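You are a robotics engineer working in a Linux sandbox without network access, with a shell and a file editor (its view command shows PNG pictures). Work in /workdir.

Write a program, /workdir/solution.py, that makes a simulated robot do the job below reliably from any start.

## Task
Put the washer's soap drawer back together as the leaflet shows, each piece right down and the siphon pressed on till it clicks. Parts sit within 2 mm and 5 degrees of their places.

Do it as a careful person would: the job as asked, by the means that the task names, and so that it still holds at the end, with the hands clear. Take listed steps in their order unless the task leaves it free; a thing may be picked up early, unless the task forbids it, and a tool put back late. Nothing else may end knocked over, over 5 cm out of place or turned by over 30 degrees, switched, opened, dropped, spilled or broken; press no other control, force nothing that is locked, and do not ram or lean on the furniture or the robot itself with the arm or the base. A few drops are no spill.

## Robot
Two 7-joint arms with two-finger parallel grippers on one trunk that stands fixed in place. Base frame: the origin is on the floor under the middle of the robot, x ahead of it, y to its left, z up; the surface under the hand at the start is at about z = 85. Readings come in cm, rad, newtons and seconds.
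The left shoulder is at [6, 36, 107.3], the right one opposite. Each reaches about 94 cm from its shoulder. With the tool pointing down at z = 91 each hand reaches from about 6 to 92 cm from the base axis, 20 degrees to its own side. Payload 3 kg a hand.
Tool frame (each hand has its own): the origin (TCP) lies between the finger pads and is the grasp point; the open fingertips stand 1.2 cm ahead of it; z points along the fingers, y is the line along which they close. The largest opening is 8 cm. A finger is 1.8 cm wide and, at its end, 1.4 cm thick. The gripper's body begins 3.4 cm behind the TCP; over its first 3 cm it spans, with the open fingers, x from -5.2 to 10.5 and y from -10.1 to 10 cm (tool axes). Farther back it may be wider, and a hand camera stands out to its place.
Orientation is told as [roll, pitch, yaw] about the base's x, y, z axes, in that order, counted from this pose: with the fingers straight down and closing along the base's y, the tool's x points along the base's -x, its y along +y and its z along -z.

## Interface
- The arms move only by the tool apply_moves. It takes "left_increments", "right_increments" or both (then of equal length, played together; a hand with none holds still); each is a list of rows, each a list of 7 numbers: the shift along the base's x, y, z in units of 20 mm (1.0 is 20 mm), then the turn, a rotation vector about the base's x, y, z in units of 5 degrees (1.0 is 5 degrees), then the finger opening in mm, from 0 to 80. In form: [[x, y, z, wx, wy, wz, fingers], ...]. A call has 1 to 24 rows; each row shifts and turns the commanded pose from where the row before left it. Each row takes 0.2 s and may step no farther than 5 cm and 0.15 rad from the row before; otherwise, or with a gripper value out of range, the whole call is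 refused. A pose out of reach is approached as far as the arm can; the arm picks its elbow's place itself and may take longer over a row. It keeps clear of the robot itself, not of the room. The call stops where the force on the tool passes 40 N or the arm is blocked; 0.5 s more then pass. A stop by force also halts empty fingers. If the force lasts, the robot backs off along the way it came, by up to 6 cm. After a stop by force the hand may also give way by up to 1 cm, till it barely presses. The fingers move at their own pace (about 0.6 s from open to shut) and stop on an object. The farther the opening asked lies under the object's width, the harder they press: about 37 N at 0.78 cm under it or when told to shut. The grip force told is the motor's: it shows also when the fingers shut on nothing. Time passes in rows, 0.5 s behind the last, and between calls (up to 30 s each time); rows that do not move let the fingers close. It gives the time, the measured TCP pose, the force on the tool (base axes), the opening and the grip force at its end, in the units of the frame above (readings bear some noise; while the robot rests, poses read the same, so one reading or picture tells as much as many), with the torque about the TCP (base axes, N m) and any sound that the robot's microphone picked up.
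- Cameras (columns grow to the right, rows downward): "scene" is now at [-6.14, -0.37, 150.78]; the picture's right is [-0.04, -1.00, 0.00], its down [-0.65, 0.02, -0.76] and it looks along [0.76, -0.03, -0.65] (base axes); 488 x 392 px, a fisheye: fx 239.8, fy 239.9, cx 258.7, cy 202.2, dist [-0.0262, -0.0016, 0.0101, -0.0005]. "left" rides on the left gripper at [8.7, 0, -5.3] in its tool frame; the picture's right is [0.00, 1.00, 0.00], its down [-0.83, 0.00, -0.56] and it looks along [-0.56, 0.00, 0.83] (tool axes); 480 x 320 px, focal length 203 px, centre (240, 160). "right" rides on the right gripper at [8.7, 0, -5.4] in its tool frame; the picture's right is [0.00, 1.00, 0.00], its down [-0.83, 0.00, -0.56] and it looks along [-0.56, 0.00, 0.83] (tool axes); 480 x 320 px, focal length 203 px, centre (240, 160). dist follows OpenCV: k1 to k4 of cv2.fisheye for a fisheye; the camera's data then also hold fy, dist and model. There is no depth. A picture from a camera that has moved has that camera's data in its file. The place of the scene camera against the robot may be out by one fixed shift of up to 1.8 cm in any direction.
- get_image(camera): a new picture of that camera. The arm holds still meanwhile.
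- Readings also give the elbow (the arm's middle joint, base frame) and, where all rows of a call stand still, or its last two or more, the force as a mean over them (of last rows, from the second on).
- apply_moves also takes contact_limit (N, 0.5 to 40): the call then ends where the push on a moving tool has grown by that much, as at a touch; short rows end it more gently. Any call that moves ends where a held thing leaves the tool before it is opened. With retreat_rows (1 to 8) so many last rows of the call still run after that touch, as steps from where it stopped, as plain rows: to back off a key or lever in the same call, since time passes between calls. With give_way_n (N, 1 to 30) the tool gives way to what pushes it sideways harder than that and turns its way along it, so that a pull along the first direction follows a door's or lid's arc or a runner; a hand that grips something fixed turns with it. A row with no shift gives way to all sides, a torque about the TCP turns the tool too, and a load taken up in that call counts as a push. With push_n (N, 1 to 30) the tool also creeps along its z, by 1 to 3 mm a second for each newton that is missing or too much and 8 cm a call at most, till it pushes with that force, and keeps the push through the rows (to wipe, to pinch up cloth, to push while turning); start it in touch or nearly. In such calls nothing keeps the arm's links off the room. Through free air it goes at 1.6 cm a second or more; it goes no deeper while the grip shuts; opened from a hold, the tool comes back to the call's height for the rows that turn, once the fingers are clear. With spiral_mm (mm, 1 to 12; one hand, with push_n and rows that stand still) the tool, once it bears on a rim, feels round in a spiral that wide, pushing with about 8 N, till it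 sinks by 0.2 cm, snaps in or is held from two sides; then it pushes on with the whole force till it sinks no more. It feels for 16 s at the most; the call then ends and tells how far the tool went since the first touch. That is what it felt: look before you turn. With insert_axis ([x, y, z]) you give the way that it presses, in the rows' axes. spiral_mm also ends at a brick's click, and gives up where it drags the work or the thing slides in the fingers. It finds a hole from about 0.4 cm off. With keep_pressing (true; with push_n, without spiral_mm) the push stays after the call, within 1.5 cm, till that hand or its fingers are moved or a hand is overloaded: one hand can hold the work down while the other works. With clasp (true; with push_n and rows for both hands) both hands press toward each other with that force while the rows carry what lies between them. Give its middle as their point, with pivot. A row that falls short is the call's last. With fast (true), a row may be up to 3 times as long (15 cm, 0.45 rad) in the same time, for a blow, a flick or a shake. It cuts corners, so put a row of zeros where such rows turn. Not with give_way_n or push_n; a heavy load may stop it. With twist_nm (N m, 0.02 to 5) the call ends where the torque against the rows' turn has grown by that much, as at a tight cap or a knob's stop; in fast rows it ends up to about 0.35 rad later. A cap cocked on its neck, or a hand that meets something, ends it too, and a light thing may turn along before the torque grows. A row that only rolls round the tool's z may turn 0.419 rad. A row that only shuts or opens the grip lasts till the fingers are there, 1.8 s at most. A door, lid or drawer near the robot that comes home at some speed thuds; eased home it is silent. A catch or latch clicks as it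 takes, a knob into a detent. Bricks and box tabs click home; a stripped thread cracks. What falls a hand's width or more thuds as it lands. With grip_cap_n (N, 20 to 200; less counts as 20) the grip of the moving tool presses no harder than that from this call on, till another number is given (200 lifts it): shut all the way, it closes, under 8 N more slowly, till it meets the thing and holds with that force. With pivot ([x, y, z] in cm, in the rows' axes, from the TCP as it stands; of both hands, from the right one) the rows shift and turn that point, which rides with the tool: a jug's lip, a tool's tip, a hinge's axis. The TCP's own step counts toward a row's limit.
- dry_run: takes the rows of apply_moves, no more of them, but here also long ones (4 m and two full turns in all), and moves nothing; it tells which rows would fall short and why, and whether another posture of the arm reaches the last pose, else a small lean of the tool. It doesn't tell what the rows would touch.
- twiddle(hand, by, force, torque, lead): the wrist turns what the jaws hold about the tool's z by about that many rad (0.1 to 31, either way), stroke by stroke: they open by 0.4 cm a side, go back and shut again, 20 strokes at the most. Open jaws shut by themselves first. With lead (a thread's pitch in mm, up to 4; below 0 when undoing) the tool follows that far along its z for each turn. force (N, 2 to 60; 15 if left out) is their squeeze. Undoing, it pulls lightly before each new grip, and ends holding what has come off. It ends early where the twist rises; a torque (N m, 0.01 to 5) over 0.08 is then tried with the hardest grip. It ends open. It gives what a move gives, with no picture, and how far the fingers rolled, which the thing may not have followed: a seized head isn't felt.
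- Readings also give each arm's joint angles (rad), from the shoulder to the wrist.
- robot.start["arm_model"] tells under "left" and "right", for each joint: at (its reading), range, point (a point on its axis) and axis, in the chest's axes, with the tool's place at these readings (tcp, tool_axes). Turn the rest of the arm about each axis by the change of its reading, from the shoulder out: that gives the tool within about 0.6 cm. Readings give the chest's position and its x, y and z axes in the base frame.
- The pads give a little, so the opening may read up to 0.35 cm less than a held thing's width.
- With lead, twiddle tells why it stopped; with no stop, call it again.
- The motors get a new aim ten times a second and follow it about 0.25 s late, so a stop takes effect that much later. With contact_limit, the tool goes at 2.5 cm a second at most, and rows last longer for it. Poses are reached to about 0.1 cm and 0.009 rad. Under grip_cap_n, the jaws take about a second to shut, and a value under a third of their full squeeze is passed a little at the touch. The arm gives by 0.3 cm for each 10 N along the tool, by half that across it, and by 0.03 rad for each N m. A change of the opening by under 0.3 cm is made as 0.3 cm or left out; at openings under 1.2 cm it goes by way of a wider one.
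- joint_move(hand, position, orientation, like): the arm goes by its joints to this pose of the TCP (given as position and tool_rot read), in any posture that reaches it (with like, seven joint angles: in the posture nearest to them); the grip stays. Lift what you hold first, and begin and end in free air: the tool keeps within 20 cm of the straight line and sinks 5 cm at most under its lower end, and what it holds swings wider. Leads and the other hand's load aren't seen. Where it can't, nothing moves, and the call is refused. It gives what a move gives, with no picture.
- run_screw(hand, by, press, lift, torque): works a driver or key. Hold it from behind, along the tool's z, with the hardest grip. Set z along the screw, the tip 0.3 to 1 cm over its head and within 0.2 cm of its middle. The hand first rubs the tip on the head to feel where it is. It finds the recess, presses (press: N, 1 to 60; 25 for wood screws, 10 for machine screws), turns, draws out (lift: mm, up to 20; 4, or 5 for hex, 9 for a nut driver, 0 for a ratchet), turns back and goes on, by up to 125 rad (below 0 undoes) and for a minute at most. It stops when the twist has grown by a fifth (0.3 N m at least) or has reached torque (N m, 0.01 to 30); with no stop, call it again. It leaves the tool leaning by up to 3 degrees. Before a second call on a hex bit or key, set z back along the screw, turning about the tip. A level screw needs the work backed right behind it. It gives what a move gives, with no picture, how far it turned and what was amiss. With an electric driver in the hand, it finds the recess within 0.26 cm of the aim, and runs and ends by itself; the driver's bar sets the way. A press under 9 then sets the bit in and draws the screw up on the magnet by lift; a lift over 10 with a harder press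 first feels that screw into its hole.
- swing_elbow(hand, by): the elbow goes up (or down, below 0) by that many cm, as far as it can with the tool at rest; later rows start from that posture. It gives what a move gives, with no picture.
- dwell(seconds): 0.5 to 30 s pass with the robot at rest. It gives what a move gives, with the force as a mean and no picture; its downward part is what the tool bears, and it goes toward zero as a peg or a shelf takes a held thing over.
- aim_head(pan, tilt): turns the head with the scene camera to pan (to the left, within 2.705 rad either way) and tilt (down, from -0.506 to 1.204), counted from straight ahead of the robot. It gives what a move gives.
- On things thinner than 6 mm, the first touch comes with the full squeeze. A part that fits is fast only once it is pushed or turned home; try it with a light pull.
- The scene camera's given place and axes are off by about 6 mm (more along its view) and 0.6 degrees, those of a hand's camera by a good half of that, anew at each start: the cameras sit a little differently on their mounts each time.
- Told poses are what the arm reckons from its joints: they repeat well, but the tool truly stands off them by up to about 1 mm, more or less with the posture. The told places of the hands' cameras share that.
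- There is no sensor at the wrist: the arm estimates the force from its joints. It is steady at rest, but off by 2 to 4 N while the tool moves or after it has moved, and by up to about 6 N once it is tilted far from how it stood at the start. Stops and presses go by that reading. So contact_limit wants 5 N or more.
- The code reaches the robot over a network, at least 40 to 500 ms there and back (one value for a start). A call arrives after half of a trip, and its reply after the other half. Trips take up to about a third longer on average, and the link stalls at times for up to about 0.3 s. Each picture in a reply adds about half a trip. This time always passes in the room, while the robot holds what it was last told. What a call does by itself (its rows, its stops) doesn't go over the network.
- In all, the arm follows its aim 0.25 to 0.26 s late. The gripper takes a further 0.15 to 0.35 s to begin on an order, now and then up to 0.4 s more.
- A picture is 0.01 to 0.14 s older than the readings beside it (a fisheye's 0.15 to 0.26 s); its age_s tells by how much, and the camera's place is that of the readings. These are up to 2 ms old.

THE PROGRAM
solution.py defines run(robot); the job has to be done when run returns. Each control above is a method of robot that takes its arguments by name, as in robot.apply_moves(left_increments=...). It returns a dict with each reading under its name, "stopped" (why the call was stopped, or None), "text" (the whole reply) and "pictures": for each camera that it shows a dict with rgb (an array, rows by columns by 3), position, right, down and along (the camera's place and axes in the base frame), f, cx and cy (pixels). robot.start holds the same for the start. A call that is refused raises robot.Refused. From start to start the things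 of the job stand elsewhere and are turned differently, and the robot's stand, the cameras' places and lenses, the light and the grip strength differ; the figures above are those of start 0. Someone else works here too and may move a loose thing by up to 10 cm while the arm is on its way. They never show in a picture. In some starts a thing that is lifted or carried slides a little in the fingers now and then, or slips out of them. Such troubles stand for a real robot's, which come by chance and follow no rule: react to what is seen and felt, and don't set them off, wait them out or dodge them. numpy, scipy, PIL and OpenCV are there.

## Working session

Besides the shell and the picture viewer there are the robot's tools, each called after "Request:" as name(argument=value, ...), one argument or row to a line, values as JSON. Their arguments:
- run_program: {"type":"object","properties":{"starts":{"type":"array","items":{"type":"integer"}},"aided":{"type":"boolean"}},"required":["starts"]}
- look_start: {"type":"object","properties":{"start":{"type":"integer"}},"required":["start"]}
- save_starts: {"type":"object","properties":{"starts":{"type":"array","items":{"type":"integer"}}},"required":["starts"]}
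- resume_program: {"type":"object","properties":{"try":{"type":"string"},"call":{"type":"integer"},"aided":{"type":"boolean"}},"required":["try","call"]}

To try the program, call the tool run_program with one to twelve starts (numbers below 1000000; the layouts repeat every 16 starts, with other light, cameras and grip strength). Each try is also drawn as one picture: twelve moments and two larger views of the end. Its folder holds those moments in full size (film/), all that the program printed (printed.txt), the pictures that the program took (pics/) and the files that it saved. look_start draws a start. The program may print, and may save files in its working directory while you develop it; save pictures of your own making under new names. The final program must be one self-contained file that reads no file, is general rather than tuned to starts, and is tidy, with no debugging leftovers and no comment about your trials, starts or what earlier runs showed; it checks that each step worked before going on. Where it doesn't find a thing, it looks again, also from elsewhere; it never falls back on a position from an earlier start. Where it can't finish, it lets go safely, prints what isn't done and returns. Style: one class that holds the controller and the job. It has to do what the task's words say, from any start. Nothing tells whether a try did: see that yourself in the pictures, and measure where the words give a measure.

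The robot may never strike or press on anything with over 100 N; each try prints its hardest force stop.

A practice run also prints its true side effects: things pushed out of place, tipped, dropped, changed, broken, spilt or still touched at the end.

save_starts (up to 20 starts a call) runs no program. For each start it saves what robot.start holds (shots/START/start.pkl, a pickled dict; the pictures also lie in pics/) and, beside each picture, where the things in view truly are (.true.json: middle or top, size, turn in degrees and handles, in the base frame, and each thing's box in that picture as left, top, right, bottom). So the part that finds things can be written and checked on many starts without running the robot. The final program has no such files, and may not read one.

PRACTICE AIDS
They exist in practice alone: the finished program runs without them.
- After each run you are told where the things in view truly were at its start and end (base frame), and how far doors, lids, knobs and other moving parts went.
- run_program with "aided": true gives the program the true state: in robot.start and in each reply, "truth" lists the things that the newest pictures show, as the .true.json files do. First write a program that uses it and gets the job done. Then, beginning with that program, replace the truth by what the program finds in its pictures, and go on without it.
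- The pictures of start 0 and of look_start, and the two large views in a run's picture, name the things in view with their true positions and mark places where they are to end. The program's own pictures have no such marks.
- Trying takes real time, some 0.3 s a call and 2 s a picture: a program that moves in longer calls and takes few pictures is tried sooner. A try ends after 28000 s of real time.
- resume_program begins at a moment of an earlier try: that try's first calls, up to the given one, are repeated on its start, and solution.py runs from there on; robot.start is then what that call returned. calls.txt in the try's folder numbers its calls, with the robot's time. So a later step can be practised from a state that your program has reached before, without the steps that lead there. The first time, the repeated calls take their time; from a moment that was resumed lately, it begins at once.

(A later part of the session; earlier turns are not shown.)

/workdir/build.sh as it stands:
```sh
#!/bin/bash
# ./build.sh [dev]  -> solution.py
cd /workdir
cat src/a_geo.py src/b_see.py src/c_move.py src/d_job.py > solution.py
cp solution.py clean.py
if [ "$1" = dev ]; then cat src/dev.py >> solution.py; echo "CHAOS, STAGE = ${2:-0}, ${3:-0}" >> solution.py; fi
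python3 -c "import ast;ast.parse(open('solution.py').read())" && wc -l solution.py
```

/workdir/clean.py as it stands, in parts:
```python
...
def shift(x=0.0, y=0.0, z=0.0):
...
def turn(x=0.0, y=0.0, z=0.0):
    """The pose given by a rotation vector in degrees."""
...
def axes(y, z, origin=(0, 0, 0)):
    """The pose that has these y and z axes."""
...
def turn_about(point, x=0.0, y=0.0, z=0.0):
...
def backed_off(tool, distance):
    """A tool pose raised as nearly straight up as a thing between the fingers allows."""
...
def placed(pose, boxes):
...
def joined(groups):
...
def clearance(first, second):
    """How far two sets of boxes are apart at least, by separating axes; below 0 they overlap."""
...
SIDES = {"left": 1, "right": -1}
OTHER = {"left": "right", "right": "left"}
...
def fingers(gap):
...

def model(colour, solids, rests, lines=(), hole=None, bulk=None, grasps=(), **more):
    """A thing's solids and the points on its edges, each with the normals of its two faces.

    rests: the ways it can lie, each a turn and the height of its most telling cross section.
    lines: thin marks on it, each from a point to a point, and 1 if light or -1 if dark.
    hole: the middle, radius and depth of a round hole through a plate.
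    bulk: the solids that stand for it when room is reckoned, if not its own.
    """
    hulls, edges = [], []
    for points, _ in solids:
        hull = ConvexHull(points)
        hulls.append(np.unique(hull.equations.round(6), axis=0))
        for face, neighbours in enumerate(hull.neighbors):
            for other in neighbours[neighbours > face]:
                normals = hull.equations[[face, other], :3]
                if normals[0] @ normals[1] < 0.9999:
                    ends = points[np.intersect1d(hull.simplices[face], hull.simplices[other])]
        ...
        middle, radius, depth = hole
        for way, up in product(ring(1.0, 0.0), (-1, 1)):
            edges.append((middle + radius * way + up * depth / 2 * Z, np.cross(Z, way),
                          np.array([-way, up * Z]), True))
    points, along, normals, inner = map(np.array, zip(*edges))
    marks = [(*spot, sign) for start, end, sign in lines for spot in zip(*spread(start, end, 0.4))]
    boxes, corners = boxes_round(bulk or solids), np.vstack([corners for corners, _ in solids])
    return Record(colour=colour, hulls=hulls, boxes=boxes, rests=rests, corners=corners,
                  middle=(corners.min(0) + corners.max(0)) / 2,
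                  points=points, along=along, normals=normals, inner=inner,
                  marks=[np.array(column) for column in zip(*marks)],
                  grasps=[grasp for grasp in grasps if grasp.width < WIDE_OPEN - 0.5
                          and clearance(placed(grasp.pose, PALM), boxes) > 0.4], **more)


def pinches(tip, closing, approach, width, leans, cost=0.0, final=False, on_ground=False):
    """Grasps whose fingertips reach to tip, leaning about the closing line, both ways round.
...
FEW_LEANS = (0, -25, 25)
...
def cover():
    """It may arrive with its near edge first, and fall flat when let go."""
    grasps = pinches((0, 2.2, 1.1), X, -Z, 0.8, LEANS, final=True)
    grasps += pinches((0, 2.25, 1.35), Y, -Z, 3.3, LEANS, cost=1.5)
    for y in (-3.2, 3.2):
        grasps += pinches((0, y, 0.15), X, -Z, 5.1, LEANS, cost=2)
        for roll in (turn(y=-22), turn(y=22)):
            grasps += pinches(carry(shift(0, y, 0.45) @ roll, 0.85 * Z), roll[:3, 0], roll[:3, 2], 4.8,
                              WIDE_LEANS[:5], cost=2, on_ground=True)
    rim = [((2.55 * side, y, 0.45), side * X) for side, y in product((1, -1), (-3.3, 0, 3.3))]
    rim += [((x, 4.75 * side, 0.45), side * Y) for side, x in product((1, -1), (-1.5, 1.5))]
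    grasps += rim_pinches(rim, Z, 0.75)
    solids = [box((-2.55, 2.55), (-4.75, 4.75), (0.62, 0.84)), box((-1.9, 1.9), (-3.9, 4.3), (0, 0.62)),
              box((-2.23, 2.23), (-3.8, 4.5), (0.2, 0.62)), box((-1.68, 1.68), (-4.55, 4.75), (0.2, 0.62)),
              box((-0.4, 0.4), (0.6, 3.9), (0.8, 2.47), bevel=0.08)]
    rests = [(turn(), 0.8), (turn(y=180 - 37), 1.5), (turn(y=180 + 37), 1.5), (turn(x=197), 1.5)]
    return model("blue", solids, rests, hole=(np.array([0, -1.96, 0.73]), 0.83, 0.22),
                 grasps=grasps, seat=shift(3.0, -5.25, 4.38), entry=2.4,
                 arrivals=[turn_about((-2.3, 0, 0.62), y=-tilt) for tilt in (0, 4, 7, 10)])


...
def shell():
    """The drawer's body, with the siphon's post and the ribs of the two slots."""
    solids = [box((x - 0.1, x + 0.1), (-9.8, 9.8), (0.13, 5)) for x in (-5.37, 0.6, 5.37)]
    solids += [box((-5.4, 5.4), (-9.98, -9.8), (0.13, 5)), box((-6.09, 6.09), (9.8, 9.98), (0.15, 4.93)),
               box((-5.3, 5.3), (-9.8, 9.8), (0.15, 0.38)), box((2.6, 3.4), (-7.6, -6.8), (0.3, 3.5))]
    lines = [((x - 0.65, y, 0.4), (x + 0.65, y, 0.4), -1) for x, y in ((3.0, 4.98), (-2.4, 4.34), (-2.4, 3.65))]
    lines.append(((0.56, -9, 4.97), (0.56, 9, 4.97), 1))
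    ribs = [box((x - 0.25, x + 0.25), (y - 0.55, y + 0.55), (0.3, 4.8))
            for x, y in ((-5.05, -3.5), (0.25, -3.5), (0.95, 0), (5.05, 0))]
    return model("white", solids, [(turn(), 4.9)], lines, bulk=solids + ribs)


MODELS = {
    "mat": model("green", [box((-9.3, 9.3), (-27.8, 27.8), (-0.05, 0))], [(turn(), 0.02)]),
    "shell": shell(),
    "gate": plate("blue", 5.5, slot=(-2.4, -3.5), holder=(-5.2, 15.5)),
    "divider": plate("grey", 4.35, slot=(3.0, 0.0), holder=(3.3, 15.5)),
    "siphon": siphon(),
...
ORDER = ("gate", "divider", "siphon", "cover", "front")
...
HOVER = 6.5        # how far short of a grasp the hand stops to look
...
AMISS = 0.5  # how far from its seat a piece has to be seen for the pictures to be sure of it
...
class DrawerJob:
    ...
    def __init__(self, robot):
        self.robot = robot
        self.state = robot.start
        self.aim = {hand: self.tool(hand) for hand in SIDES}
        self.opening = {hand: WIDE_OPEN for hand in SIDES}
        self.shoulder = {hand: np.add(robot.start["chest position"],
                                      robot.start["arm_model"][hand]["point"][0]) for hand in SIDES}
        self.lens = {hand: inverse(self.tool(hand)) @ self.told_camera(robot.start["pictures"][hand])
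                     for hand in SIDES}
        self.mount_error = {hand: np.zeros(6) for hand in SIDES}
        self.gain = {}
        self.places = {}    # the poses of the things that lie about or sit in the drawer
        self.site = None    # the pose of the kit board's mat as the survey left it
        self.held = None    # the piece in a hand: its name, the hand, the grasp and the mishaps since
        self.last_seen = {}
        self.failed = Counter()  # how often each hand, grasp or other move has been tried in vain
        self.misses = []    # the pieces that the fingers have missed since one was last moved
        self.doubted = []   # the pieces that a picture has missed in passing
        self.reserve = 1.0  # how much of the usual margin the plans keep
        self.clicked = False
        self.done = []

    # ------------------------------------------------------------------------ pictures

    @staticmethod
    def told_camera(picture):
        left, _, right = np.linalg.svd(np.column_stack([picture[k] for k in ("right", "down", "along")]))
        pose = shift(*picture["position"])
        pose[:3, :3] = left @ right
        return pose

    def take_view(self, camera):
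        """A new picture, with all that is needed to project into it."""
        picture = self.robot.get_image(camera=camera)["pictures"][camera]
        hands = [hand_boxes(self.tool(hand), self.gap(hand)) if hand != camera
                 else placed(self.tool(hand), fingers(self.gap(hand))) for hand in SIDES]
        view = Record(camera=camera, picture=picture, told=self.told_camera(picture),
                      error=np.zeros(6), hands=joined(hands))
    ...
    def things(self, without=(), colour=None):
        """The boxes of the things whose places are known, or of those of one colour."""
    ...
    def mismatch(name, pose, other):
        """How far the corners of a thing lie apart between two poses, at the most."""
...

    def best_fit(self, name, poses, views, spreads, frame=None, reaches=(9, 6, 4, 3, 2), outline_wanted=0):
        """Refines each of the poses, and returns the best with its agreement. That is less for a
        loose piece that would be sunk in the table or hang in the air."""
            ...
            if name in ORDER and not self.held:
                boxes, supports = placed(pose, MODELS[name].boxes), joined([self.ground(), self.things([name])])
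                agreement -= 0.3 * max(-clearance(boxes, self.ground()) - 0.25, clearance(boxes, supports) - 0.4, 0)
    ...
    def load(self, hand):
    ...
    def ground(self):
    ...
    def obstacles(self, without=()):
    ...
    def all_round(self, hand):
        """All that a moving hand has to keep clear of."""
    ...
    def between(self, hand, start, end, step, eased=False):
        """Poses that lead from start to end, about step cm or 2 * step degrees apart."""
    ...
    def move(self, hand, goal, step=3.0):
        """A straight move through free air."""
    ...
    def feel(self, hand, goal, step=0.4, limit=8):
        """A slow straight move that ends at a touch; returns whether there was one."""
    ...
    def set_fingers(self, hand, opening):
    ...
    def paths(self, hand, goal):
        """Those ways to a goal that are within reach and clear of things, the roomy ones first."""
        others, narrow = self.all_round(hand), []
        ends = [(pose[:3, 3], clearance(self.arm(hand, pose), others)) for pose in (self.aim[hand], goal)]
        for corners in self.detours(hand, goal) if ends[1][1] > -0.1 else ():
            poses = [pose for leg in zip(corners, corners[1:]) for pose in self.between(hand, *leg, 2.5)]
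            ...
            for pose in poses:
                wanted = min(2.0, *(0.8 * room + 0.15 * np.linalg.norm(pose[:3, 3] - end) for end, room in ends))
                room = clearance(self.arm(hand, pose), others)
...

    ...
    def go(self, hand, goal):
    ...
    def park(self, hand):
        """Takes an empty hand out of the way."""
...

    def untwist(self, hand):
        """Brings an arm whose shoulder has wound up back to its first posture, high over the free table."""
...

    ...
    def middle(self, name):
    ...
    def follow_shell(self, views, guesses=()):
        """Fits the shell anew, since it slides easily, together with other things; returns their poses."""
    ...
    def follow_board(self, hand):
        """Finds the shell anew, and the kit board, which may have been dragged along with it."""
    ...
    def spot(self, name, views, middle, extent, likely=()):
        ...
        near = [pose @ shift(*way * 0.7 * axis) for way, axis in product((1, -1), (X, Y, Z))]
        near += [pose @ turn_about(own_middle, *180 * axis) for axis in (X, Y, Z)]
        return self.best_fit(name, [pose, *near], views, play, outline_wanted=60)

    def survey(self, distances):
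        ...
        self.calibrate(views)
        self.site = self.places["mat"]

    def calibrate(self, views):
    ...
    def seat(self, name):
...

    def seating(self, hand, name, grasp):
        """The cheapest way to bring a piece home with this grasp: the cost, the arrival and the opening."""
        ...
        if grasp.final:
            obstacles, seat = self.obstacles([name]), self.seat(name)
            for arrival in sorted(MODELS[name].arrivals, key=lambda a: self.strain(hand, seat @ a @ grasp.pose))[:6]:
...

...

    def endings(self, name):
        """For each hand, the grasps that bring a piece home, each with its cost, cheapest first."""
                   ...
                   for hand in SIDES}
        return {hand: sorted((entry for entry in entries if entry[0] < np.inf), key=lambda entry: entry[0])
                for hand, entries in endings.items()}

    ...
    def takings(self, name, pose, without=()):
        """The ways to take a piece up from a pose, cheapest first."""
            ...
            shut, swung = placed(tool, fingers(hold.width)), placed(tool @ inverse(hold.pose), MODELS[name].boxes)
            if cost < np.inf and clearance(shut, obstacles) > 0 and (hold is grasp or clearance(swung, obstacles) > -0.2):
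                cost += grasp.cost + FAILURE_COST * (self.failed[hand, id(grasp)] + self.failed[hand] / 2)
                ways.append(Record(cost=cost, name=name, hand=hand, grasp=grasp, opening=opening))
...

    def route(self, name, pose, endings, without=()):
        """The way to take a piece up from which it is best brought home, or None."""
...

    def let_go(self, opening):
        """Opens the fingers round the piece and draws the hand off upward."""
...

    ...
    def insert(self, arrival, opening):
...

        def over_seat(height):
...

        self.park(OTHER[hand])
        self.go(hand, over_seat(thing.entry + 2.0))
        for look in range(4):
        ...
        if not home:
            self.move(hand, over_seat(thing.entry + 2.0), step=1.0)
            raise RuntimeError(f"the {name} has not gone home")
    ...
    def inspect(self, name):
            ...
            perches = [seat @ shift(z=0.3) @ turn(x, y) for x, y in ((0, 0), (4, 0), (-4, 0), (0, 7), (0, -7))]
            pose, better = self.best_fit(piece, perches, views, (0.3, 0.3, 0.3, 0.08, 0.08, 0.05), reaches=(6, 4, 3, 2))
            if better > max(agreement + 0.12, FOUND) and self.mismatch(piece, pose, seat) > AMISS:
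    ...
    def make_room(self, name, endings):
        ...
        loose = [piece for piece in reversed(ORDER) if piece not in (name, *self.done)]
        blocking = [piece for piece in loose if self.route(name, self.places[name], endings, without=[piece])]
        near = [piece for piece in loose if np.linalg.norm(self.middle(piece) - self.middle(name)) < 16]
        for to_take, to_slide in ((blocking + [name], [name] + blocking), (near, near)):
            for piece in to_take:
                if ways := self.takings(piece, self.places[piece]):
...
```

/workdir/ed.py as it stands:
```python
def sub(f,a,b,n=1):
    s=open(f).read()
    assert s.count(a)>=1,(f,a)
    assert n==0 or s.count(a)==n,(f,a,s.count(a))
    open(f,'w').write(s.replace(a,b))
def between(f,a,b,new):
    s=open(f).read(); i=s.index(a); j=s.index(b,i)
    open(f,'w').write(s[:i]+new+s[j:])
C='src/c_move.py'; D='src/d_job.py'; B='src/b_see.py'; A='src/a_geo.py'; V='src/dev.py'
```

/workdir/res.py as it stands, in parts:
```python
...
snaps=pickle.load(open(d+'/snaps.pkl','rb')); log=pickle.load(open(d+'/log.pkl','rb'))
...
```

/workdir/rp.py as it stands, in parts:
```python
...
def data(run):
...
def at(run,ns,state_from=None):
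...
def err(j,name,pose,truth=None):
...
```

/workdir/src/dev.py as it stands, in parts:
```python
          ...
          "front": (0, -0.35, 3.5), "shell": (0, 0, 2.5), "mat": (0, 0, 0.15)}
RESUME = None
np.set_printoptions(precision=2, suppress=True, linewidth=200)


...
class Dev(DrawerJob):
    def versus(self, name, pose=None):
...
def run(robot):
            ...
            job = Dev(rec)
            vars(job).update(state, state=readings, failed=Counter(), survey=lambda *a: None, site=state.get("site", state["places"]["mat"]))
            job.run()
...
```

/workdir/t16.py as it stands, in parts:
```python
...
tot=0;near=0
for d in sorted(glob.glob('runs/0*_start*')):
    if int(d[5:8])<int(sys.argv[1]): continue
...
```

View /workdir/v/a.png

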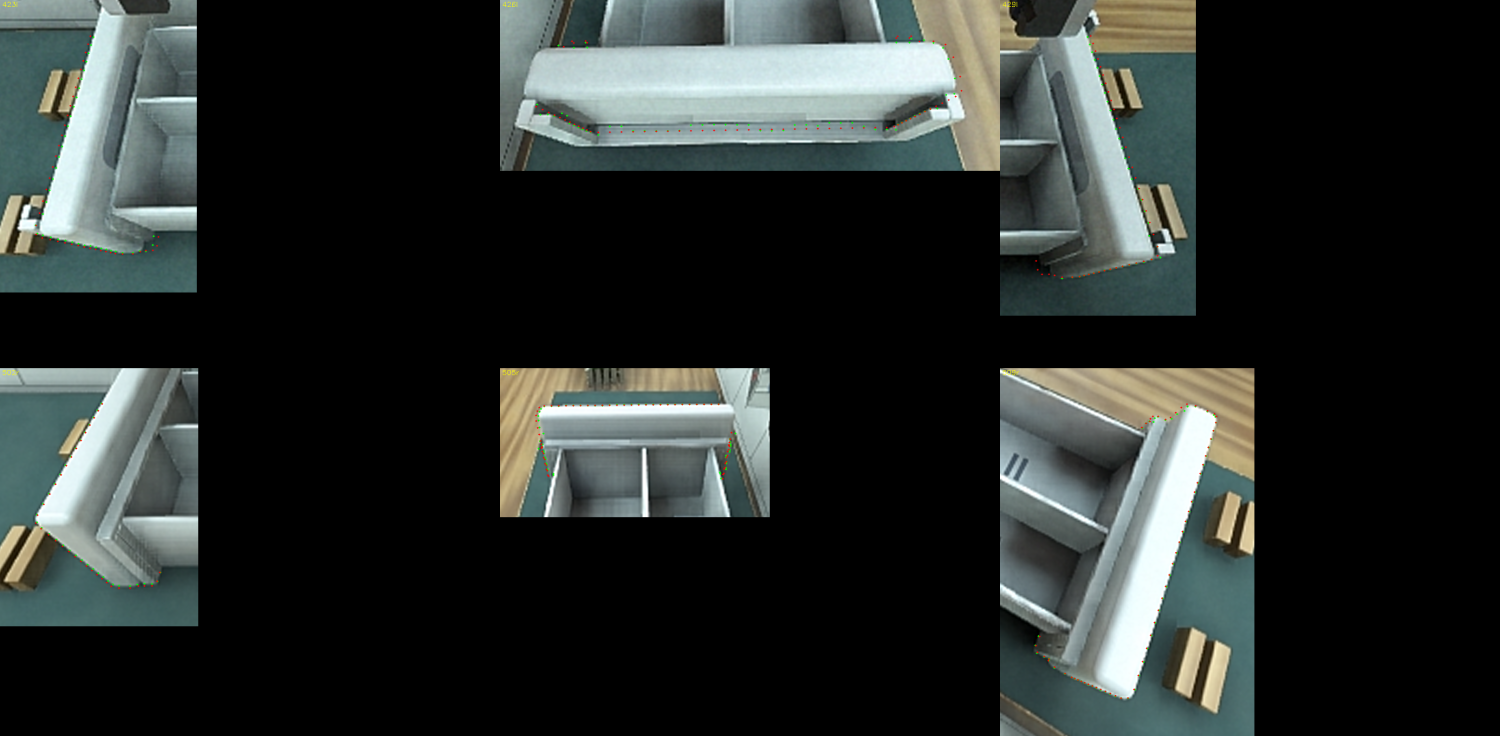

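```bash
cd /workdir && cat > p.py <<'E'
from ed import *
# supports, flips
sub(B,'''                boxes, supports = placed(pose, MODELS[name].boxes), joined([self.ground(), self.things([name])])''',
'''                boxes, supports = placed(pose, MODELS[name].boxes), joined([self.ground(), self.obstacles([name])])''')
sub(B,'''    def best_fit(self''','''    @staticmethod
    def flipped(name, pose):
        """The poses that are easily taken for this one: turned half round about each of a piece's axes."""
        return [pose @ turn_about(MODELS[name].middle[2] * Z, *180 * axis) for axis in (X, Y, Z)]

    def best_fit(self''')
sub(D,'''        near += [pose @ turn_about(own_middle, *180 * axis) for axis in (X, Y, Z)]
        return self.best_fit(name, [pose, *near], views, play, outline_wanted=60)''',
'''        return self.best_fit(name, [pose, *near, *self.flipped(name, pose)], views, play, outline_wanted=60)''')
sub(D,'''            pose, better = self.best_fit(piece, perches,''','''            perches += self.flipped(piece, seat) if piece == name else []
            pose, better = self.best_fit(piece, perches,''')
# leeway
sub(A,'''bulk=None, grasps=(), **more):''','''bulk=None, grasps=(), leeway=2.0, **more):''')
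sub(A,'''    bulk: the solids that stand for it when room is reckoned, if not its own.
''','''    bulk: the solids that stand for it when room is reckoned, if not its own.
    leeway: the room that it is given while it is carried.
''')
sub(A,'''                  middle=(corners.min(0) + corners.max(0)) / 2,
''','''                  middle=(corners.min(0) + corners.max(0)) / 2, leeway=leeway,
''')
sub(A,'''    """It may arrive with its near edge first, and fall flat when let go."""''',
'''    """It may droop in the fingers. It may arrive with its near edge first, and fall flat when let go."""''')
sub(A,'''seat=shift(3.0, -5.25, 4.38), entry=2.4,''','''seat=shift(3.0, -5.25, 4.38), entry=2.4, leeway=3.5,''')
sub(C,'''        others, narrow = self.all_round(hand), []
''','''        others, narrow = self.all_round(hand), []
        leeway = MODELS[self.held.name].leeway if self.load(hand) else 2.0
''')
sub(C,'''wanted = min(2.0, *(''','''wanted = min(leeway, *(''')
sub(D,'''        self.go(hand, over_seat(thing.entry + 2.0))''','''        self.go(hand, over_seat(thing.entry + thing.leeway))''')
sub(D,'''            self.move(hand, over_seat(thing.entry + 2.0), step=1.0)''','''            self.move(hand, over_seat(thing.entry + thing.leeway), step=1.0)''')
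# the shell can be dragged
sub(A,'''    return model("white", solids, [(turn(), 4.9)], lines, bulk=solids + ribs)''',
'''    grasps = pinches((-2.4, 9.89, 3.9), Y, -Z, 0.2, FEW_LEANS) + pinches((-5.37, 3.5, 3.9), X, -Z, 0.2, FEW_LEANS)
    return model("white", solids, [(turn(), 4.9)], lines, bulk=solids + ribs, grasps=grasps)''')
sub(B,'''        self.held = None    # the piece''','''        self.stand = None   # the same for the drawer's shell
        self.held = None    # the piece''')
sub(D,'''        self.site = self.places["mat"]
''','''        self.site, self.stand = self.places["mat"], self.places["shell"]
''')
sub(D,'''    def seating(self, hand, name, grasp):''','''    def seating(self, hand, name, grasp, without=()):''')
sub(D,'''obstacles, seat = self.obstacles([name]), self.seat(name)''','''obstacles, seat = self.obstacles([name, *without]), self.seat(name)''')
between(D,'''    def endings(self, name):''','''        return {hand: sorted(''','''    def endings(self, name, without=()):
        """For each hand, the grasps that bring a piece home, each with its cost, cheapest first."""
        endings = {hand: [(grasp.cost + self.seating(hand, name, grasp, without)[0], grasp)
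                          for grasp in MODELS[name].grasps] for hand in SIDES}
''')
sub(D,'''            if cost < np.inf and clearance(shut, obstacles) > 0 and (hold is grasp or clearance(swung, obstacles) > -0.2):
''','''            if (cost < np.inf and clearance(shut, obstacles) > 0
                    and (hold is grasp or clearance(swung, obstacles) > -0.2)):
''')
sub(D,'''    def let_go(self, opening):''','''    def draw_back(self):
        """Drags the shell back by a wall, when it has been shoved to where a hand has no room over it."""
        self.failed["shell"] += 1
        ways = self.takings("shell", self.places["shell"])
        if not ways or self.failed["shell"] > 3:
            raise LookupError("there is no room for a hand over the drawer")
        hand, grip, opening = ways[0].hand, ways[0].grasp.pose, ways[0].opening
        self.failed[hand, id(ways[0].grasp)] += 1
        self.park(OTHER[hand])
        self.set_fingers(hand, opening)
        self.go(hand, backed_off(self.places["shell"] @ grip, HOVER))
        if not self.feel(hand, self.places["shell"] @ grip):
            self.set_fingers(hand, 0.0)
            self.feel(hand, shift(x=-0.6 * self.failed["shell"], z=0.1) @ self.stand @ grip, step=0.3, limit=12)
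            self.set_fingers(hand, opening)
        self.move(hand, backed_off(self.aim[hand], HOVER), step=1.0)
        self.follow_board(hand)

    def let_go(self, opening):''')
between(D,'''        blocking = [piece for piece in loose if self.route(''','''            for piece in to_take:''','''        if not any(self.endings(name, without=loose).values()):
            return self.draw_back()
        blocking = [piece for piece in loose
                    if self.route(name, self.places[name], self.endings(name, [piece]), without=[piece])]
        itself, cramped = ([name], name) if any(endings.values()) else ([], "shell")
        near = [piece for piece in loose if np.linalg.norm(self.middle(piece) - self.middle(cramped)) < 16]
        for to_take, to_slide in ((blocking + itself, itself + blocking), (near, near)):
''')
sub(V,'''    def untwist(self, hand):''','''    def draw_back(self):
        print(f"#{self.robot.n} t={self.state['time']:.0f} DRAWBACK", self.versus("shell"))
        super().draw_back()
        print("   now", self.versus("shell"), "stand", self.stand[:3, 3])

    def untwist(self, hand):''')
sub(V,'''site=state.get("site", state["places"]["mat"]))''','''site=state.get("site", state["places"]["mat"]),
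                             stand=state.get("stand", STAND))''')
sub(V,'''RESUME = None
''','''RESUME = None
STAND = None
''')
E
PYTHONPATH=. python3 p.py && ./build.sh dev 0 0 && awk 'length>120' clean.py; cat res.py; grep -n "PICK\|INSERT\|ASIDE\|Setback" runs/025_start110/dev.txt | cut -c1-110 | head -30; grep -n " shell " runs/025_start110/dev.txt | head -3 | cut -c1-150
```

```text
1909 solution.py
"""python3 res.py RUN START CALL [chaos]: dev build that resumes at the picture taken at CALL"""
import sys,os,pickle,base64
r,s,n=map(int,sys.argv[1:4]); d='runs/%03d_start%d'%(r,s)
os.system('./build.sh dev '+(sys.argv[4] if len(sys.argv)>4 else '0'))
snaps=pickle.load(open(d+'/snaps.pkl','rb')); log=pickle.load(open(d+'/log.pkl','rb'))
assert n in snaps,[k for k in snaps if abs(k-n)<20]
open('solution.py','a').write('RESUME = %r\n'%base64.b64encode(pickle.dumps((log[0][2],pickle.loads(snaps[n]),n))))
24:#56 t=89 PICK gate left cost 0.0 open 1.9 w 0.3 [65.27 11.54 92.2   0.58 -9.82 -0.18] in piece [-0.06  0.  
30:#70 t=146 INSERT gate left [ 68.13  -8.62  92.59   0.07 -10.     0.12] 1.5 tilt 0
41:#101 t=198 PICK divider left cost 0.2 open 1.9 w 0.3 [ 73.72  11.56  92.27   0.02 -19.94   0.1 ] in piece [
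46:#113 t=223 INSERT divider left [ 73.46  -5.03  92.71   0.02 -20.44   0.11] 1.5 tilt 0
60:#140 t=267 PICK siphon right cost 0.5 open 3.4 w 1.8 [ 77.01 -26.01  87.67  -0.41 -14.76  -1.6 ] in piece [
71:#182 t=352 INSERT siphon left [  73.44  -12.23   93.12    0.05  -30.47 -179.9 ] 2.5999999999999996 tilt 0
93:#226 t=424 PICK cover right cost 0.0 open 2.4 w 0.8 [ 63.81 -22.31  88.36   0.33  -0.15  69.38] in piece [0
97:#240 t=448 INSERT cover right [73.72 -8.24 92.68 -0.06 -0.04 90.38] 2.0 tilt 0
102:Setback: the drawer's shell was not where it had been.
103:#266 t=491 ASIDE cover
109:#291 t=547 PICK cover right cost 0.0 open 2.4 w 0.8 [ 52.55 -25.98  87.37  -0.62   9.86   0.13] in piece [
113:#303 t=575 ASIDE cover
119:#326 t=624 PICK cover right cost 0.0 open 2.4 w 0.8 [ 52.86 -26.01  87.35  -0.96   9.86   0.21] in piece [
123:#338 t=651 ASIDE cover
129:#361 t=701 PICK cover right cost 0.0 open 2.4 w 0.8 [ 52.79 -26.03  87.37  -0.84   9.89   0.36] in piece [
133:#373 t=729 ASIDE cover
139:#396 t=779 PICK cover right cost 0.0 open 2.4 w 0.8 [ 52.81 -26.    87.38  -0.9    9.79   0.15] in piece [
143:#408 t=808 ASIDE cover
149:#431 t=857 PICK cover right cost 0.0 open 2.4 w 0.8 [ 52.88 -26.    87.37  -0.78   9.82   0.15] in piece [
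153:#443 t=885 ASIDE cover
159:#466 t=934 PICK cover right cost 0.0 open 2.4 w 0.8 [ 52.83 -25.96  87.35  -1.07   9.76   0.16] in piece [
163:#478 t=963 ASIDE cover
169:#501 t=1011 PICK cover right cost 0.0 open 2.4 w 0.8 [ 52.84 -26.03  87.37  -0.92   9.95  -0.09] in piece 
173:#513 t=1040 ASIDE cover
179:#536 t=1089 PICK cover right cost 0.0 open 2.4 w 0.8 [ 52.86 -25.96  87.36  -1.09   9.89   0.01] in piece 
183:#548 t=1117 ASIDE cover
189:#571 t=1165 PICK cover right cost 0.0 open 2.4 w 0.8 [ 52.88 -26.04  87.36  -0.87   9.86  -0.1 ] in piece 
193:#583 t=1193 ASIDE cover
199:#606 t=1240 PICK cover right cost 0.0 open 2.4 w 0.8 [ 52.86 -25.95  87.35  -0.89   9.78   0.22] in piece 
203:#618 t=1269 ASIDE cover
3:   #56 fit 3x12 0.43 shell [70.38 -4.94 88.35] yaw -89.6 tilt 0.0 | err [-0.12  0.26 -0.25] yaw -90.0 tilt 0 age 0
6:     shell [70.57 -5.11 88.44] yaw -89.9 tilt 0.1 | err [ 0.07  0.09 -0.16] yaw -90.0 tilt 0 age 0 0.87
18:     shell [70.57 -5.12 88.46] yaw -89.9 tilt 0.1 | err [ 0.07  0.08 -0.14] yaw -90.0 tilt 0 age 0 0.87
```

```bash
cd /workdir && cat >> res.py <<'E'
first=next(st for st in (pickle.loads(b)[1] for b in snaps.values()) if st.get('site') is not None)
open('solution.py','a').write('STAND = np.array(%r)\n'%first['places']['shell'].tolist())
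E
python3 -c "
from rp import *
print([k for k in data((25,110))[1] if 240<k<330])"; python3 res.py 25 110 291
```

```text
[248, 249, 255, 259, 262, 266, 280, 284, 287, 291, 296, 315, 319, 322, 326]
1909 solution.py
```

Request:
resume_program(
  try="025_start110",
  call=291,
  aided=true,
)

```text
start 110: the program ran to its end; ended at 815 s after 142 calls; force stops 0; side effects: none; picture: runs/026_start110/film.png
truly, at the start (base frame, cm): liquid gate middle [65.3, 11.5, 89.4], turned -90.0 degrees; drawer divider middle [73.8, 11.5, 89.4], turned -90.0 degrees; softener cover middle [62.9, -24.4, 87.3], turned -111.0 degrees; drawer front middle [63.7, 18.2, 89.6], turned 115.0 degrees; softener siphon middle [79.3, -26.2, 87.0], turned 3.0 degrees; laundry brush middle [66.0, 33.0, 87.1], turned -80.0 degrees; laundry soap bar middle [66.0, 50.0, 86.7], turned -75.0 degrees; leaflet middle [86.7, 10.0, 99.7], turned -90.0 degrees
truly, at the end (base frame, cm): liquid gate middle [67.6, -8.7, 89.8], turned -89.0 degrees; drawer divider middle [72.9, -5.1, 89.8], turned -89.0 degrees; softener cover middle [73.0, -10.2, 91.7], turned -89.0 degrees; drawer front middle [69.8, 5.4, 89.8], turned -89.0 degrees; softener siphon middle [73.0, -12.3, 90.1], turned 151.0 degrees; laundry brush middle [66.0, 33.0, 87.1], turned -80.0 degrees; button blank middle [66.0, -53.0, 85.9], turned -90.0 degrees; laundry soap bar middle [66.0, 50.0, 86.7], turned -75.0 degrees; button blank middle [66.0, -57.0, 85.9], turned -90.0 degrees; button tray middle [68.0, -57.0, 86.2], turned -90.0 degrees; button blank middle [66.0, -61.0, 85.9], turned -90.0 degrees; belt buckle middle [70.5, -54.0, 85.7], turned -90.0 degrees; belt buckle middle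 [70.5, -60.0, 85.7], turned -90.0 degrees; ink pad middle [66.5, -73.0, 85.8], turned -90.0 degrees; plastic jug middle [68.0, 65.9, 91.3], turned 90.0 degrees
truly, parts that move: button press lever turns from 0 (shut) to 45 (open) degrees: -0 at the start, -0 to -0 on the way, -0 at the end; press ram slides from 0 (shut) to 52 (open) mm: -0 at the start, -0 to -0 on the way, -0 at the end; print key slides from 0 (shut) to 3 (open) mm: -0 at the start, -0 to -0 on the way, -0 at the end; ultrasonic timer turns from 0 (shut) to 270 (open) degrees: 0 at the start, 0 to 0 on the way, 0 at the end; sealer arm turns from -28 (shut) to 0 (open) degrees: -28 at the start, -28 to -28 on the way, -28 at the end
[433] The drawer is back together.
[433] cpu 17 calls 433 pictures 22
```

```bash
cd /workdir && grep -A16 DRAWBACK runs/026_start110/dev.txt | cut -c1-170; grep -n "Setback\|LOWERED\|INSERT" runs/026_start110/dev.txt | cut -c1-120
```

```text
#306 t=572 DRAWBACK shell [72.79 -5.8  88.49] yaw -79.5 tilt 0.0 | err [ 0.09  0.2  -0.11] yaw -80.0 tilt 0 age 0
   #312 left [68.61, 3.41, 91.1] F[-1.1, 0.1, 1.5] gap 1.81 
   #314 left [67.55, 4.67, 91.12] F[1.1, -1.4, 0.1] gap 0.26 
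   #330 fit 3x4 0.87 shell [70.05 -5.   88.5 ] yaw -89.3 tilt 0.0 | err [ 0.05  0.2  -0.1 ] yaw -89.0 tilt 0 age 0
   #330 fit 2x4 0.82 mat [70.58 -3.88 86.07] yaw -89.9 tilt 0.0 | err [ 0.08  0.12 -0.13] yaw -90.0 tilt 0 age 0
   now shell [70.05 -5.   88.5 ] yaw -89.3 tilt 0.0 | err [ 0.05  0.2  -0.1 ] yaw -89.0 tilt 0 age 0 stand [70.57 -5.11 85.96]
#330 t=626 PICK cover right cost 0.3 open 2.4 w 0.8 [ 52.53 -26.    87.16  -0.06   0.38   0.33] in piece [0.  2.2 2.3] [ 0.  0. -1.]
   #337 fit 1x1 0.90 cover [ 50.36 -26.01  86.14] yaw -179.7 tilt 0.5 | err [ 0.16 -0.01 -0.06] yaw -180.0 tilt 0 age 0
   #340 right [52.6, -25.97, 88.64] F[0.5, -0.9, 1.1] gap 2.41 
   #341 right [52.59, -25.99, 87.16] F[0.1, -1.7, 2.0] gap 2.41 
#344 t=649 INSERT cover right [73.08 -7.99 92.67 -0.03 -0.   90.73] 2.0 tilt 0
   #354 fit 1x2 0.70 cover [ 73.27 -10.33  97.53] yaw -89.4 tilt 0.6 | err [ 0.07  0.07 -0.17] yaw -89.0 tilt 1 age 0
   #354 fit 1x2 0.71 cover [ 73.27 -10.33  97.53] yaw -89.4 tilt 0.6 | err [ 0.07  0.07 -0.17] yaw -89.0 tilt 1 age 0
   hold change [ 0.02 -0.13  0.05] [ 0.55 -0.05  0.27] | cover [ 73.28 -10.34  97.52] yaw -89.6 tilt 0.8 | err [ 0.08  0.06 -0.18] yaw -89.0 tilt 1 age 0
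         shell [70.12 -5.14 88.47] yaw -89.3 tilt 0.0 | err [ 0.12  0.06 -0.13] yaw -89.0 tilt 0 age 0 0.82
   #357 fit 1x2 0.74 cover [ 73.15 -10.39  94.8 ] yaw -88.9 tilt 0.3 | err [ 0.05  0.01 -0.1 ] yaw -89.0 tilt 1 age 0
   #357 fit 1x2 0.75 cover [ 73.15 -10.39  94.81] yaw -88.9 tilt 0.4 | err [ 0.05  0.01 -0.09] yaw -89.0 tilt 1 age 0
15:#344 t=649 INSERT cover right [73.08 -7.99 92.67 -0.03 -0.   90.73] 2.0 tilt 0
30:#369 LOWERED True calls 11 off [0.01 0.13 0.08]
44:#400 t=746 INSERT front left [69.92  5.71 93.05  0.19 -9.78  0.78] 2.8 tilt 0
51:#414 LOWERED True calls 3 off [0.01 0.03 0.04]
```

```bash
cd /workdir && python3 res.py 25 107 298
```

```text
1909 solution.py
```

Request:
resume_program(
  try="025_start107",
  call=298,
  aided=true,
)

```text
start 107: the program ran to its end; ended at 867 s after 100 calls; force stops 0; side effects: none; picture: runs/027_start107/film.png
truly, at the start (base frame, cm): liquid gate middle [55.3, 16.5, 89.4], turned -90.0 degrees; drawer divider middle [63.8, 16.5, 89.4], turned -90.0 degrees; softener cover middle [54.7, -17.4, 87.3], turned 178.0 degrees; drawer front middle [60.7, 21.8, 89.6], turned -73.0 degrees; softener siphon middle [61.7, -25.1, 87.0], turned -149.0 degrees; button press lever middle [84.3, -15.1, 114.2], turned to -0.0 degrees (shut 0.0, open 45.0); leaflet middle [76.7, 15.0, 99.7], turned -90.0 degrees; laundry brush middle [56.0, 38.0, 87.1], turned -80.0 degrees; soap drawer shell middle [60.5, -0.2, 88.6], turned -90.0 degrees; press ram middle [85.0, -12.0, 99.8], slid to -0.0 (shut 0.0, open 5.2); drawer kit board middle [60.5, 1.0, 86.2], turned -90.0 degrees; ultrasonic timer middle [80.7, -36.5, 89.6], turned to 0.0 degrees (shut 0.0, open 270.0)
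truly, at the end (base frame, cm): liquid gate middle [58.2, -3.7, 89.8], turned -90.0 degrees; drawer divider middle [63.5, -0.2, 89.8], turned -90.0 degrees; softener cover middle [63.6, -5.3, 91.7], turned -89.0 degrees; drawer front middle [60.4, 10.3, 89.8], turned -90.0 degrees; softener siphon middle [63.6, -7.4, 90.1], turned -153.0 degrees; laundry brush middle [56.0, 38.0, 87.1], turned -80.0 degrees; button blank middle [56.0, -48.0, 85.9], turned -90.0 degrees; laundry soap bar middle [56.0, 55.0, 86.7], turned -75.0 degrees; button blank middle [56.0, -52.0, 85.9], turned -90.0 degrees; button tray middle [58.0, -52.0, 86.2], turned -90.0 degrees; button blank middle [56.0, -56.0, 85.9], turned -90.0 degrees; belt buckle middle [60.5, -49.0, 85.7], turned -90.0 degrees; belt buckle middle [60.5, -55.0, 85.7], turned -90.0 degrees; ink pad middle [56.5, -68.0, 85.8], turned -90.0 degrees; ultrasonic timer middle [80.7, -36.5, 89.6], turned to 0.0 degrees (shut 0.0, open 270.0); paid stamp middle [56.0, -78.0, 88.9], turned -90.0 degrees
truly, parts that move: button press lever turns from 0 (shut) to 45 (open) degrees: -0 at the start, -0 to -0 on the way, -0 at the end; press ram slides from 0 (shut) to 52 (open) mm: -0 at the start, -0 to -0 on the way, -0 at the end; ultrasonic timer turns from 0 (shut) to 270 (open) degrees: 0 at the start, 0 to 0 on the way, 0 at the end; laundry scale tare button slides from 0 (shut) to 2 (open) mm: -0 at the start, -0 to -0 on the way, -0 at the end; till key 1 slides from 0 (shut) to 3 (open) mm: -0 at the start, -0 to -0 on the way, -0 at the end; sealer arm turns from -28 (shut) to 0 (open) degrees: -28 at the start, -28 to -28 on the way, -28 at the end
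[398] The drawer is back together.
[398] cpu 21 calls 398 pictures 14
```

```bash
cd /workdir && grep -v "F\[" runs/027_start107/dev.txt | cut -c1-160 | head -50
```

```text
#298 t=629 SEARCH front
   #312 fit 1x4 0.87 shell [60.45 -0.21 88.61] yaw -89.3 tilt 0.2 | err [-0.15 -0.01  0.01] yaw -90.0 tilt 0 age 0
   #312 fit 37x4 0.89 front [60.08 16.13 88.7 ] yaw 76.7 tilt 90.8 | err [-0.22  0.03  0.1 ] yaw -90.0 tilt 90 age 0
   #312 fit 10x4 0.88 front [60.08 16.13 88.71] yaw 78.0 tilt 90.8 | err [-0.22  0.03  0.11] yaw -90.0 tilt 90 age 0
#312 t=655 PICK front left cost 3.5 open 2.0 w 0.4 [61.71 17.65 90.41 -0.8   0.17 -0.81] in piece [ 1.6  -2.08  5.02] [0. 1. 0.]
   #316 fit 1x1 0.76 front [60.08 16.07 88.68] yaw 77.4 tilt 90.6 | err [-0.22 -0.03  0.08] yaw -90.0 tilt 90 age 0
#323 t=692 HANDOVER [  52.51  -19.57   96.67  -40.77  -19.01 -185.  ] [ 55.49 -22.36  97.51  40.77  19.01  25.06]
   #337 fit 1x2 0.71 front [ 54.62 -19.55  94.98] yaw 114.6 tilt 51.4 | err [-0.18 -0.05 -0.02] yaw 115.0 tilt 52 age 0
   #337 fit 1x2 0.71 front [ 54.62 -19.55  94.97] yaw 114.6 tilt 51.4 | err [-0.18 -0.05 -0.03] yaw 115.0 tilt 52 age 0
   hold change [-0.23  0.03  0.06] [-0.9  -0.01 -0.28] | front [ 54.62 -19.55  94.98] yaw 114.6 tilt 51.4 | err [-0.18 -0.05 -0.02] yaw 115.0 tilt 52 age 0
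#347 t=751 INSERT front right [ 59.02  10.72  93.42   0.47 -29.67 180.7 ] 2.8 tilt 0
   #360 fit 1x2 0.59 front [60.1  10.45 96.74] yaw -89.2 tilt 0.9 | err [-0.1   0.05  0.04] yaw -89.0 tilt 0 age 0
   #360 fit 30x2 0.64 front [60.   10.44 96.77] yaw -89.2 tilt 1.0 | err [-0.2   0.04  0.07] yaw -89.0 tilt 0 age 0
   hold change [-0.18 -0.12 -0.08] [-1.44 -0.38 -0.95] | front [60.1  10.42 96.67] yaw -89.2 tilt 1.5 | err [-0.1   0.02 -0.03] yaw -89.0 tilt 0 age 0
         shell [60.56 -0.1  88.6 ] yaw -89.4 tilt 0.1 | err [-0.04  0.1   0.  ] yaw -90.0 tilt 0 age 0 0.64
   #363 fit 1x2 0.62 front [60.33 10.34 95.51] yaw -89.2 tilt 0.4 | err [-0.17  0.04  0.01] yaw -89.0 tilt 1 age 0
   #363 fit 1x2 0.62 front [60.32 10.34 95.52] yaw -89.2 tilt 0.6 | err [-0.18  0.04  0.02] yaw -89.0 tilt 1 age 0
   hold change [-0.02  0.02 -0.09] [ 0.23 -0.26  0.  ] | front [60.33 10.33 95.51] yaw -89.1 tilt 0.4 | err [-0.17  0.03  0.01] yaw -89.0 tilt 1 age 0
         shell [60.56 -0.13 88.63] yaw -89.2 tilt 0.0 | err [-0.04  0.07  0.03] yaw -90.0 tilt 0 age 0 0.75
#376 LOWERED True calls 12 off [-0.09 -0.    0.01]
#378 t=814 UNTWIST left [103.71 -77.98 -77.81 118.49 -47.61  70.7  -49.22]
   now [ -5.61 -34.89   3.32 144.39   2.01  70.59  -3.32] 82, 1.086, -0.211] right_elbow: [-5.19, -31.7, 137.72] chest position: [0.02, -0.0, 107.31] chest axes
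   #395 fit 1x3 0.81 gate [58.01 -3.71 89.84] yaw -89.1 tilt 0.4 | err [-0.19 -0.01  0.04] yaw -90.0 tilt 0 age 0
   #395 fit 5x3 0.82 gate [58.   -3.72 89.83] yaw -88.9 tilt 0.9 | err [-0.2  -0.02  0.03] yaw -90.0 tilt 0 age 0
   #395 fit 1x3 0.81 gate [58.01 -3.71 89.84] yaw -89.0 tilt 0.4 | err [-0.19 -0.01  0.04] yaw -90.0 tilt 0 age 0
   #395 fit 1x3 0.64 divider [63.33 -0.14 89.79] yaw -89.4 tilt 0.1 | err [-0.17  0.06 -0.01] yaw -90.0 tilt 0 age 0
   #395 fit 5x3 0.65 divider [63.27 -0.15 89.79] yaw -89.6 tilt 0.6 | err [-0.23  0.05 -0.01] yaw -90.0 tilt 0 age 0
   #395 fit 1x3 0.65 divider [63.32 -0.14 89.79] yaw -89.4 tilt 0.1 | err [-0.18  0.06 -0.01] yaw -90.0 tilt 0 age 0
   #395 fit 1x3 0.84 cover [63.44 -5.29 91.84] yaw -89.3 tilt 0.2 | err [-0.16  0.01  0.14] yaw -89.0 tilt 0 age 0
   #395 fit 5x3 0.85 cover [63.45 -5.29 91.85] yaw -89.3 tilt 0.6 | err [-0.15  0.01  0.15] yaw -89.0 tilt 0 age 0
   #395 fit 1x3 0.84 cover [63.44 -5.29 91.84] yaw -89.3 tilt 0.2 | err [-0.16  0.01  0.14] yaw -89.0 tilt 0 age 0
   #395 fit 1x3 0.84 front [60.24 10.26 89.85] yaw -89.4 tilt 0.0 | err [-0.16 -0.04  0.05] yaw -90.0 tilt 1 age 0
   #395 fit 8x3 0.84 front [60.24 10.26 89.86] yaw -89.4 tilt 0.0 | err [-0.16 -0.04  0.06] yaw -90.0 tilt 1 age 0
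   #395 fit 1x3 0.84 front [60.24 10.26 89.85] yaw -89.4 tilt 0.0 | err [-0.16 -0.04  0.05] yaw -90.0 tilt 1 age 0
The drawer is back together.
cpu 21 calls 398 pictures 14
```

```bash
cd /workdir && cat > t20.py <<'E'
from rp import *
import re,os,collections
res=collections.defaultdict(list)
for d in sorted(glob.glob('runs/0*_start*')):
    run=tuple(map(int,re.findall(r'\d+',d)))
    if run[0]<16 or not os.path.exists(d+'/dev.txt') or not os.path.exists(d+'/snaps.pkl'): continue
    txt=open(d+'/dev.txt').read()
    ks=list(data(run)[1])
    for n in sorted(set(map(int,re.findall(r'#(\d+) fit 5x3 \S+ gate',txt)))):
        try:
            i=ks.index(n); j,vs=at(run,ks[i-2:i+1])
            name=next(p for p in ORDER if p not in j.done)
            if name=='siphon': continue
            j.follow_shell(vs); j.done.append(name); j.places.update({p:j.seat(p) for p in j.done})
            s=j.seat(name)
            a=j.best_fit(name,[s],vs,(0.1,0.1,0.1,0.01,0.01,0.01),reaches=(4,3,2))[1]
            q,b=j.best_fit(name,j.flipped(name,s),vs,(0.3,0.3,0.3,0.08,0.08,0.05),reaches=(6,4,3,2))
            res[name].append((round(b-a,2),round(a,2),q is not None and bool(j.mismatch(name,q,s)>AMISS),run,n))
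        except Exception as e: print(run,n,repr(e)[:80])
for k,v in res.items():
    v.sort(reverse=True); print(k,len(v),'min a',min(x[1] for x in v),[x for x in v if x[2]][:4])
E
timeout 550 python3 t20.py
```

```text
gate 38 min a 0.7 []
divider 29 min a 0.39 []
cover 31 min a 0.53 [(np.float64(0.14), np.float64(0.56), True, (17, 39), 406), (np.float64(0.14), np.float64(0.53), True, (17, 39), 363), (np.float64(0.12), np.float64(0.65), True, (17, 12), 394), (np.float64(-0.01), np.float64(0.74), True, (22, 73202), 268)]
front 29 min a 0.53 [(np.float64(0.28), np.float64(0.53), True, (25, 107), 429), (np.float64(0.07), np.float64(0.79), True, (17, 12), 536), (np.float64(-0.02), np.float64(0.81), True, (25, 600010), 394), (np.float64(-0.03), np.float64(0.81), True, (19, 13), 321)]
```

```bash
cd /workdir && cat > q1.py <<'E'
from rp import *
for run,n in (((17,39),363),((17,39),406),((17,12),394),((17,12),536)):
    ks=list(data(run)[1]); i=ks.index(n); j,vs=at(run,ks[i-2:i+1])
    name=next(p for p in ORDER if p not in j.done)
    j.follow_shell(vs); j.done.append(name); j.places.update({p:j.seat(p) for p in j.done})
    s=j.seat(name)
    q,b=j.best_fit(name,j.flipped(name,s),vs,(0.3,0.3,0.3,0.08,0.08,0.05),reaches=(6,4,3,2))
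    perches = [s @ shift(z=0.3) @ turn(x, y) for x, y in ((0, 0), (4, 0), (-4, 0), (0, 7), (0, -7))]
    q2,b2=j.best_fit(name,perches,vs,(0.3,0.3,0.3,0.08,0.08,0.05),reaches=(6,4,3,2))
    print(run,n,'seat',err(j,name,s),'\n  flip',round(b,2),err(j,name,q),'\n  perch',round(b2,2),err(j,name,q2))
E
python3 q1.py
```

```text
(17, 39) 363 seat cover [73.56 -5.75 91.88] yaw -89.7 tilt 0.2 err [ 0.16  0.25 -0.22] (-90.0,4) 
  flip 0.68 cover [73.49 -5.87 91.18] yaw -89.5 tilt 176.7 err [ 0.09  0.13 -0.92] (-90.0,4) 
  perch 0.81 cover [73.5  -5.81 92.19] yaw -89.5 tilt 3.8 err [0.1  0.19 0.09] (-90.0,4)
(17, 39) 406 seat cover [73.36 -5.9  91.84] yaw -89.8 tilt 0.1 err [-0.14  0.1  -0.26] (-90.0,4) 
  flip 0.7 cover [73.37 -6.1  91.22] yaw -89.3 tilt 176.4 err [-0.13 -0.1  -0.88] (-90.0,4) 
  perch 0.84 cover [73.36 -6.03 92.26] yaw -89.4 tilt 3.5 err [-0.14 -0.03  0.16] (-90.0,4)
(17, 12) 394 seat cover [ 68.55 -10.41  91.73] yaw -89.6 tilt 0.0 err [-0.05  0.19 -0.37] (-90.0,4) 
  flip 0.76 cover [ 68.58 -10.59  91.03] yaw -89.4 tilt 175.6 err [-0.02  0.01 -1.07] (-90.0,4) 
  perch 0.83 cover [ 68.59 -10.53  92.15] yaw -89.4 tilt 3.6 err [-0.01  0.07  0.05] (-90.0,4)
(17, 12) 536 seat front [65.45  5.31 89.72] yaw -89.5 tilt 0.0 err [-0.05  0.11 -0.08] (-90.0,1) 
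  flip 0.86 front [65.42  6.01 89.74] yaw 90.5 tilt 1.2 err [-0.08  0.81 -0.06] (-90.0,1) 
  perch 0.79 front [65.42  5.34 89.75] yaw -89.5 tilt 0.7 err [-0.08  0.14 -0.05] (-90.0,1)
```

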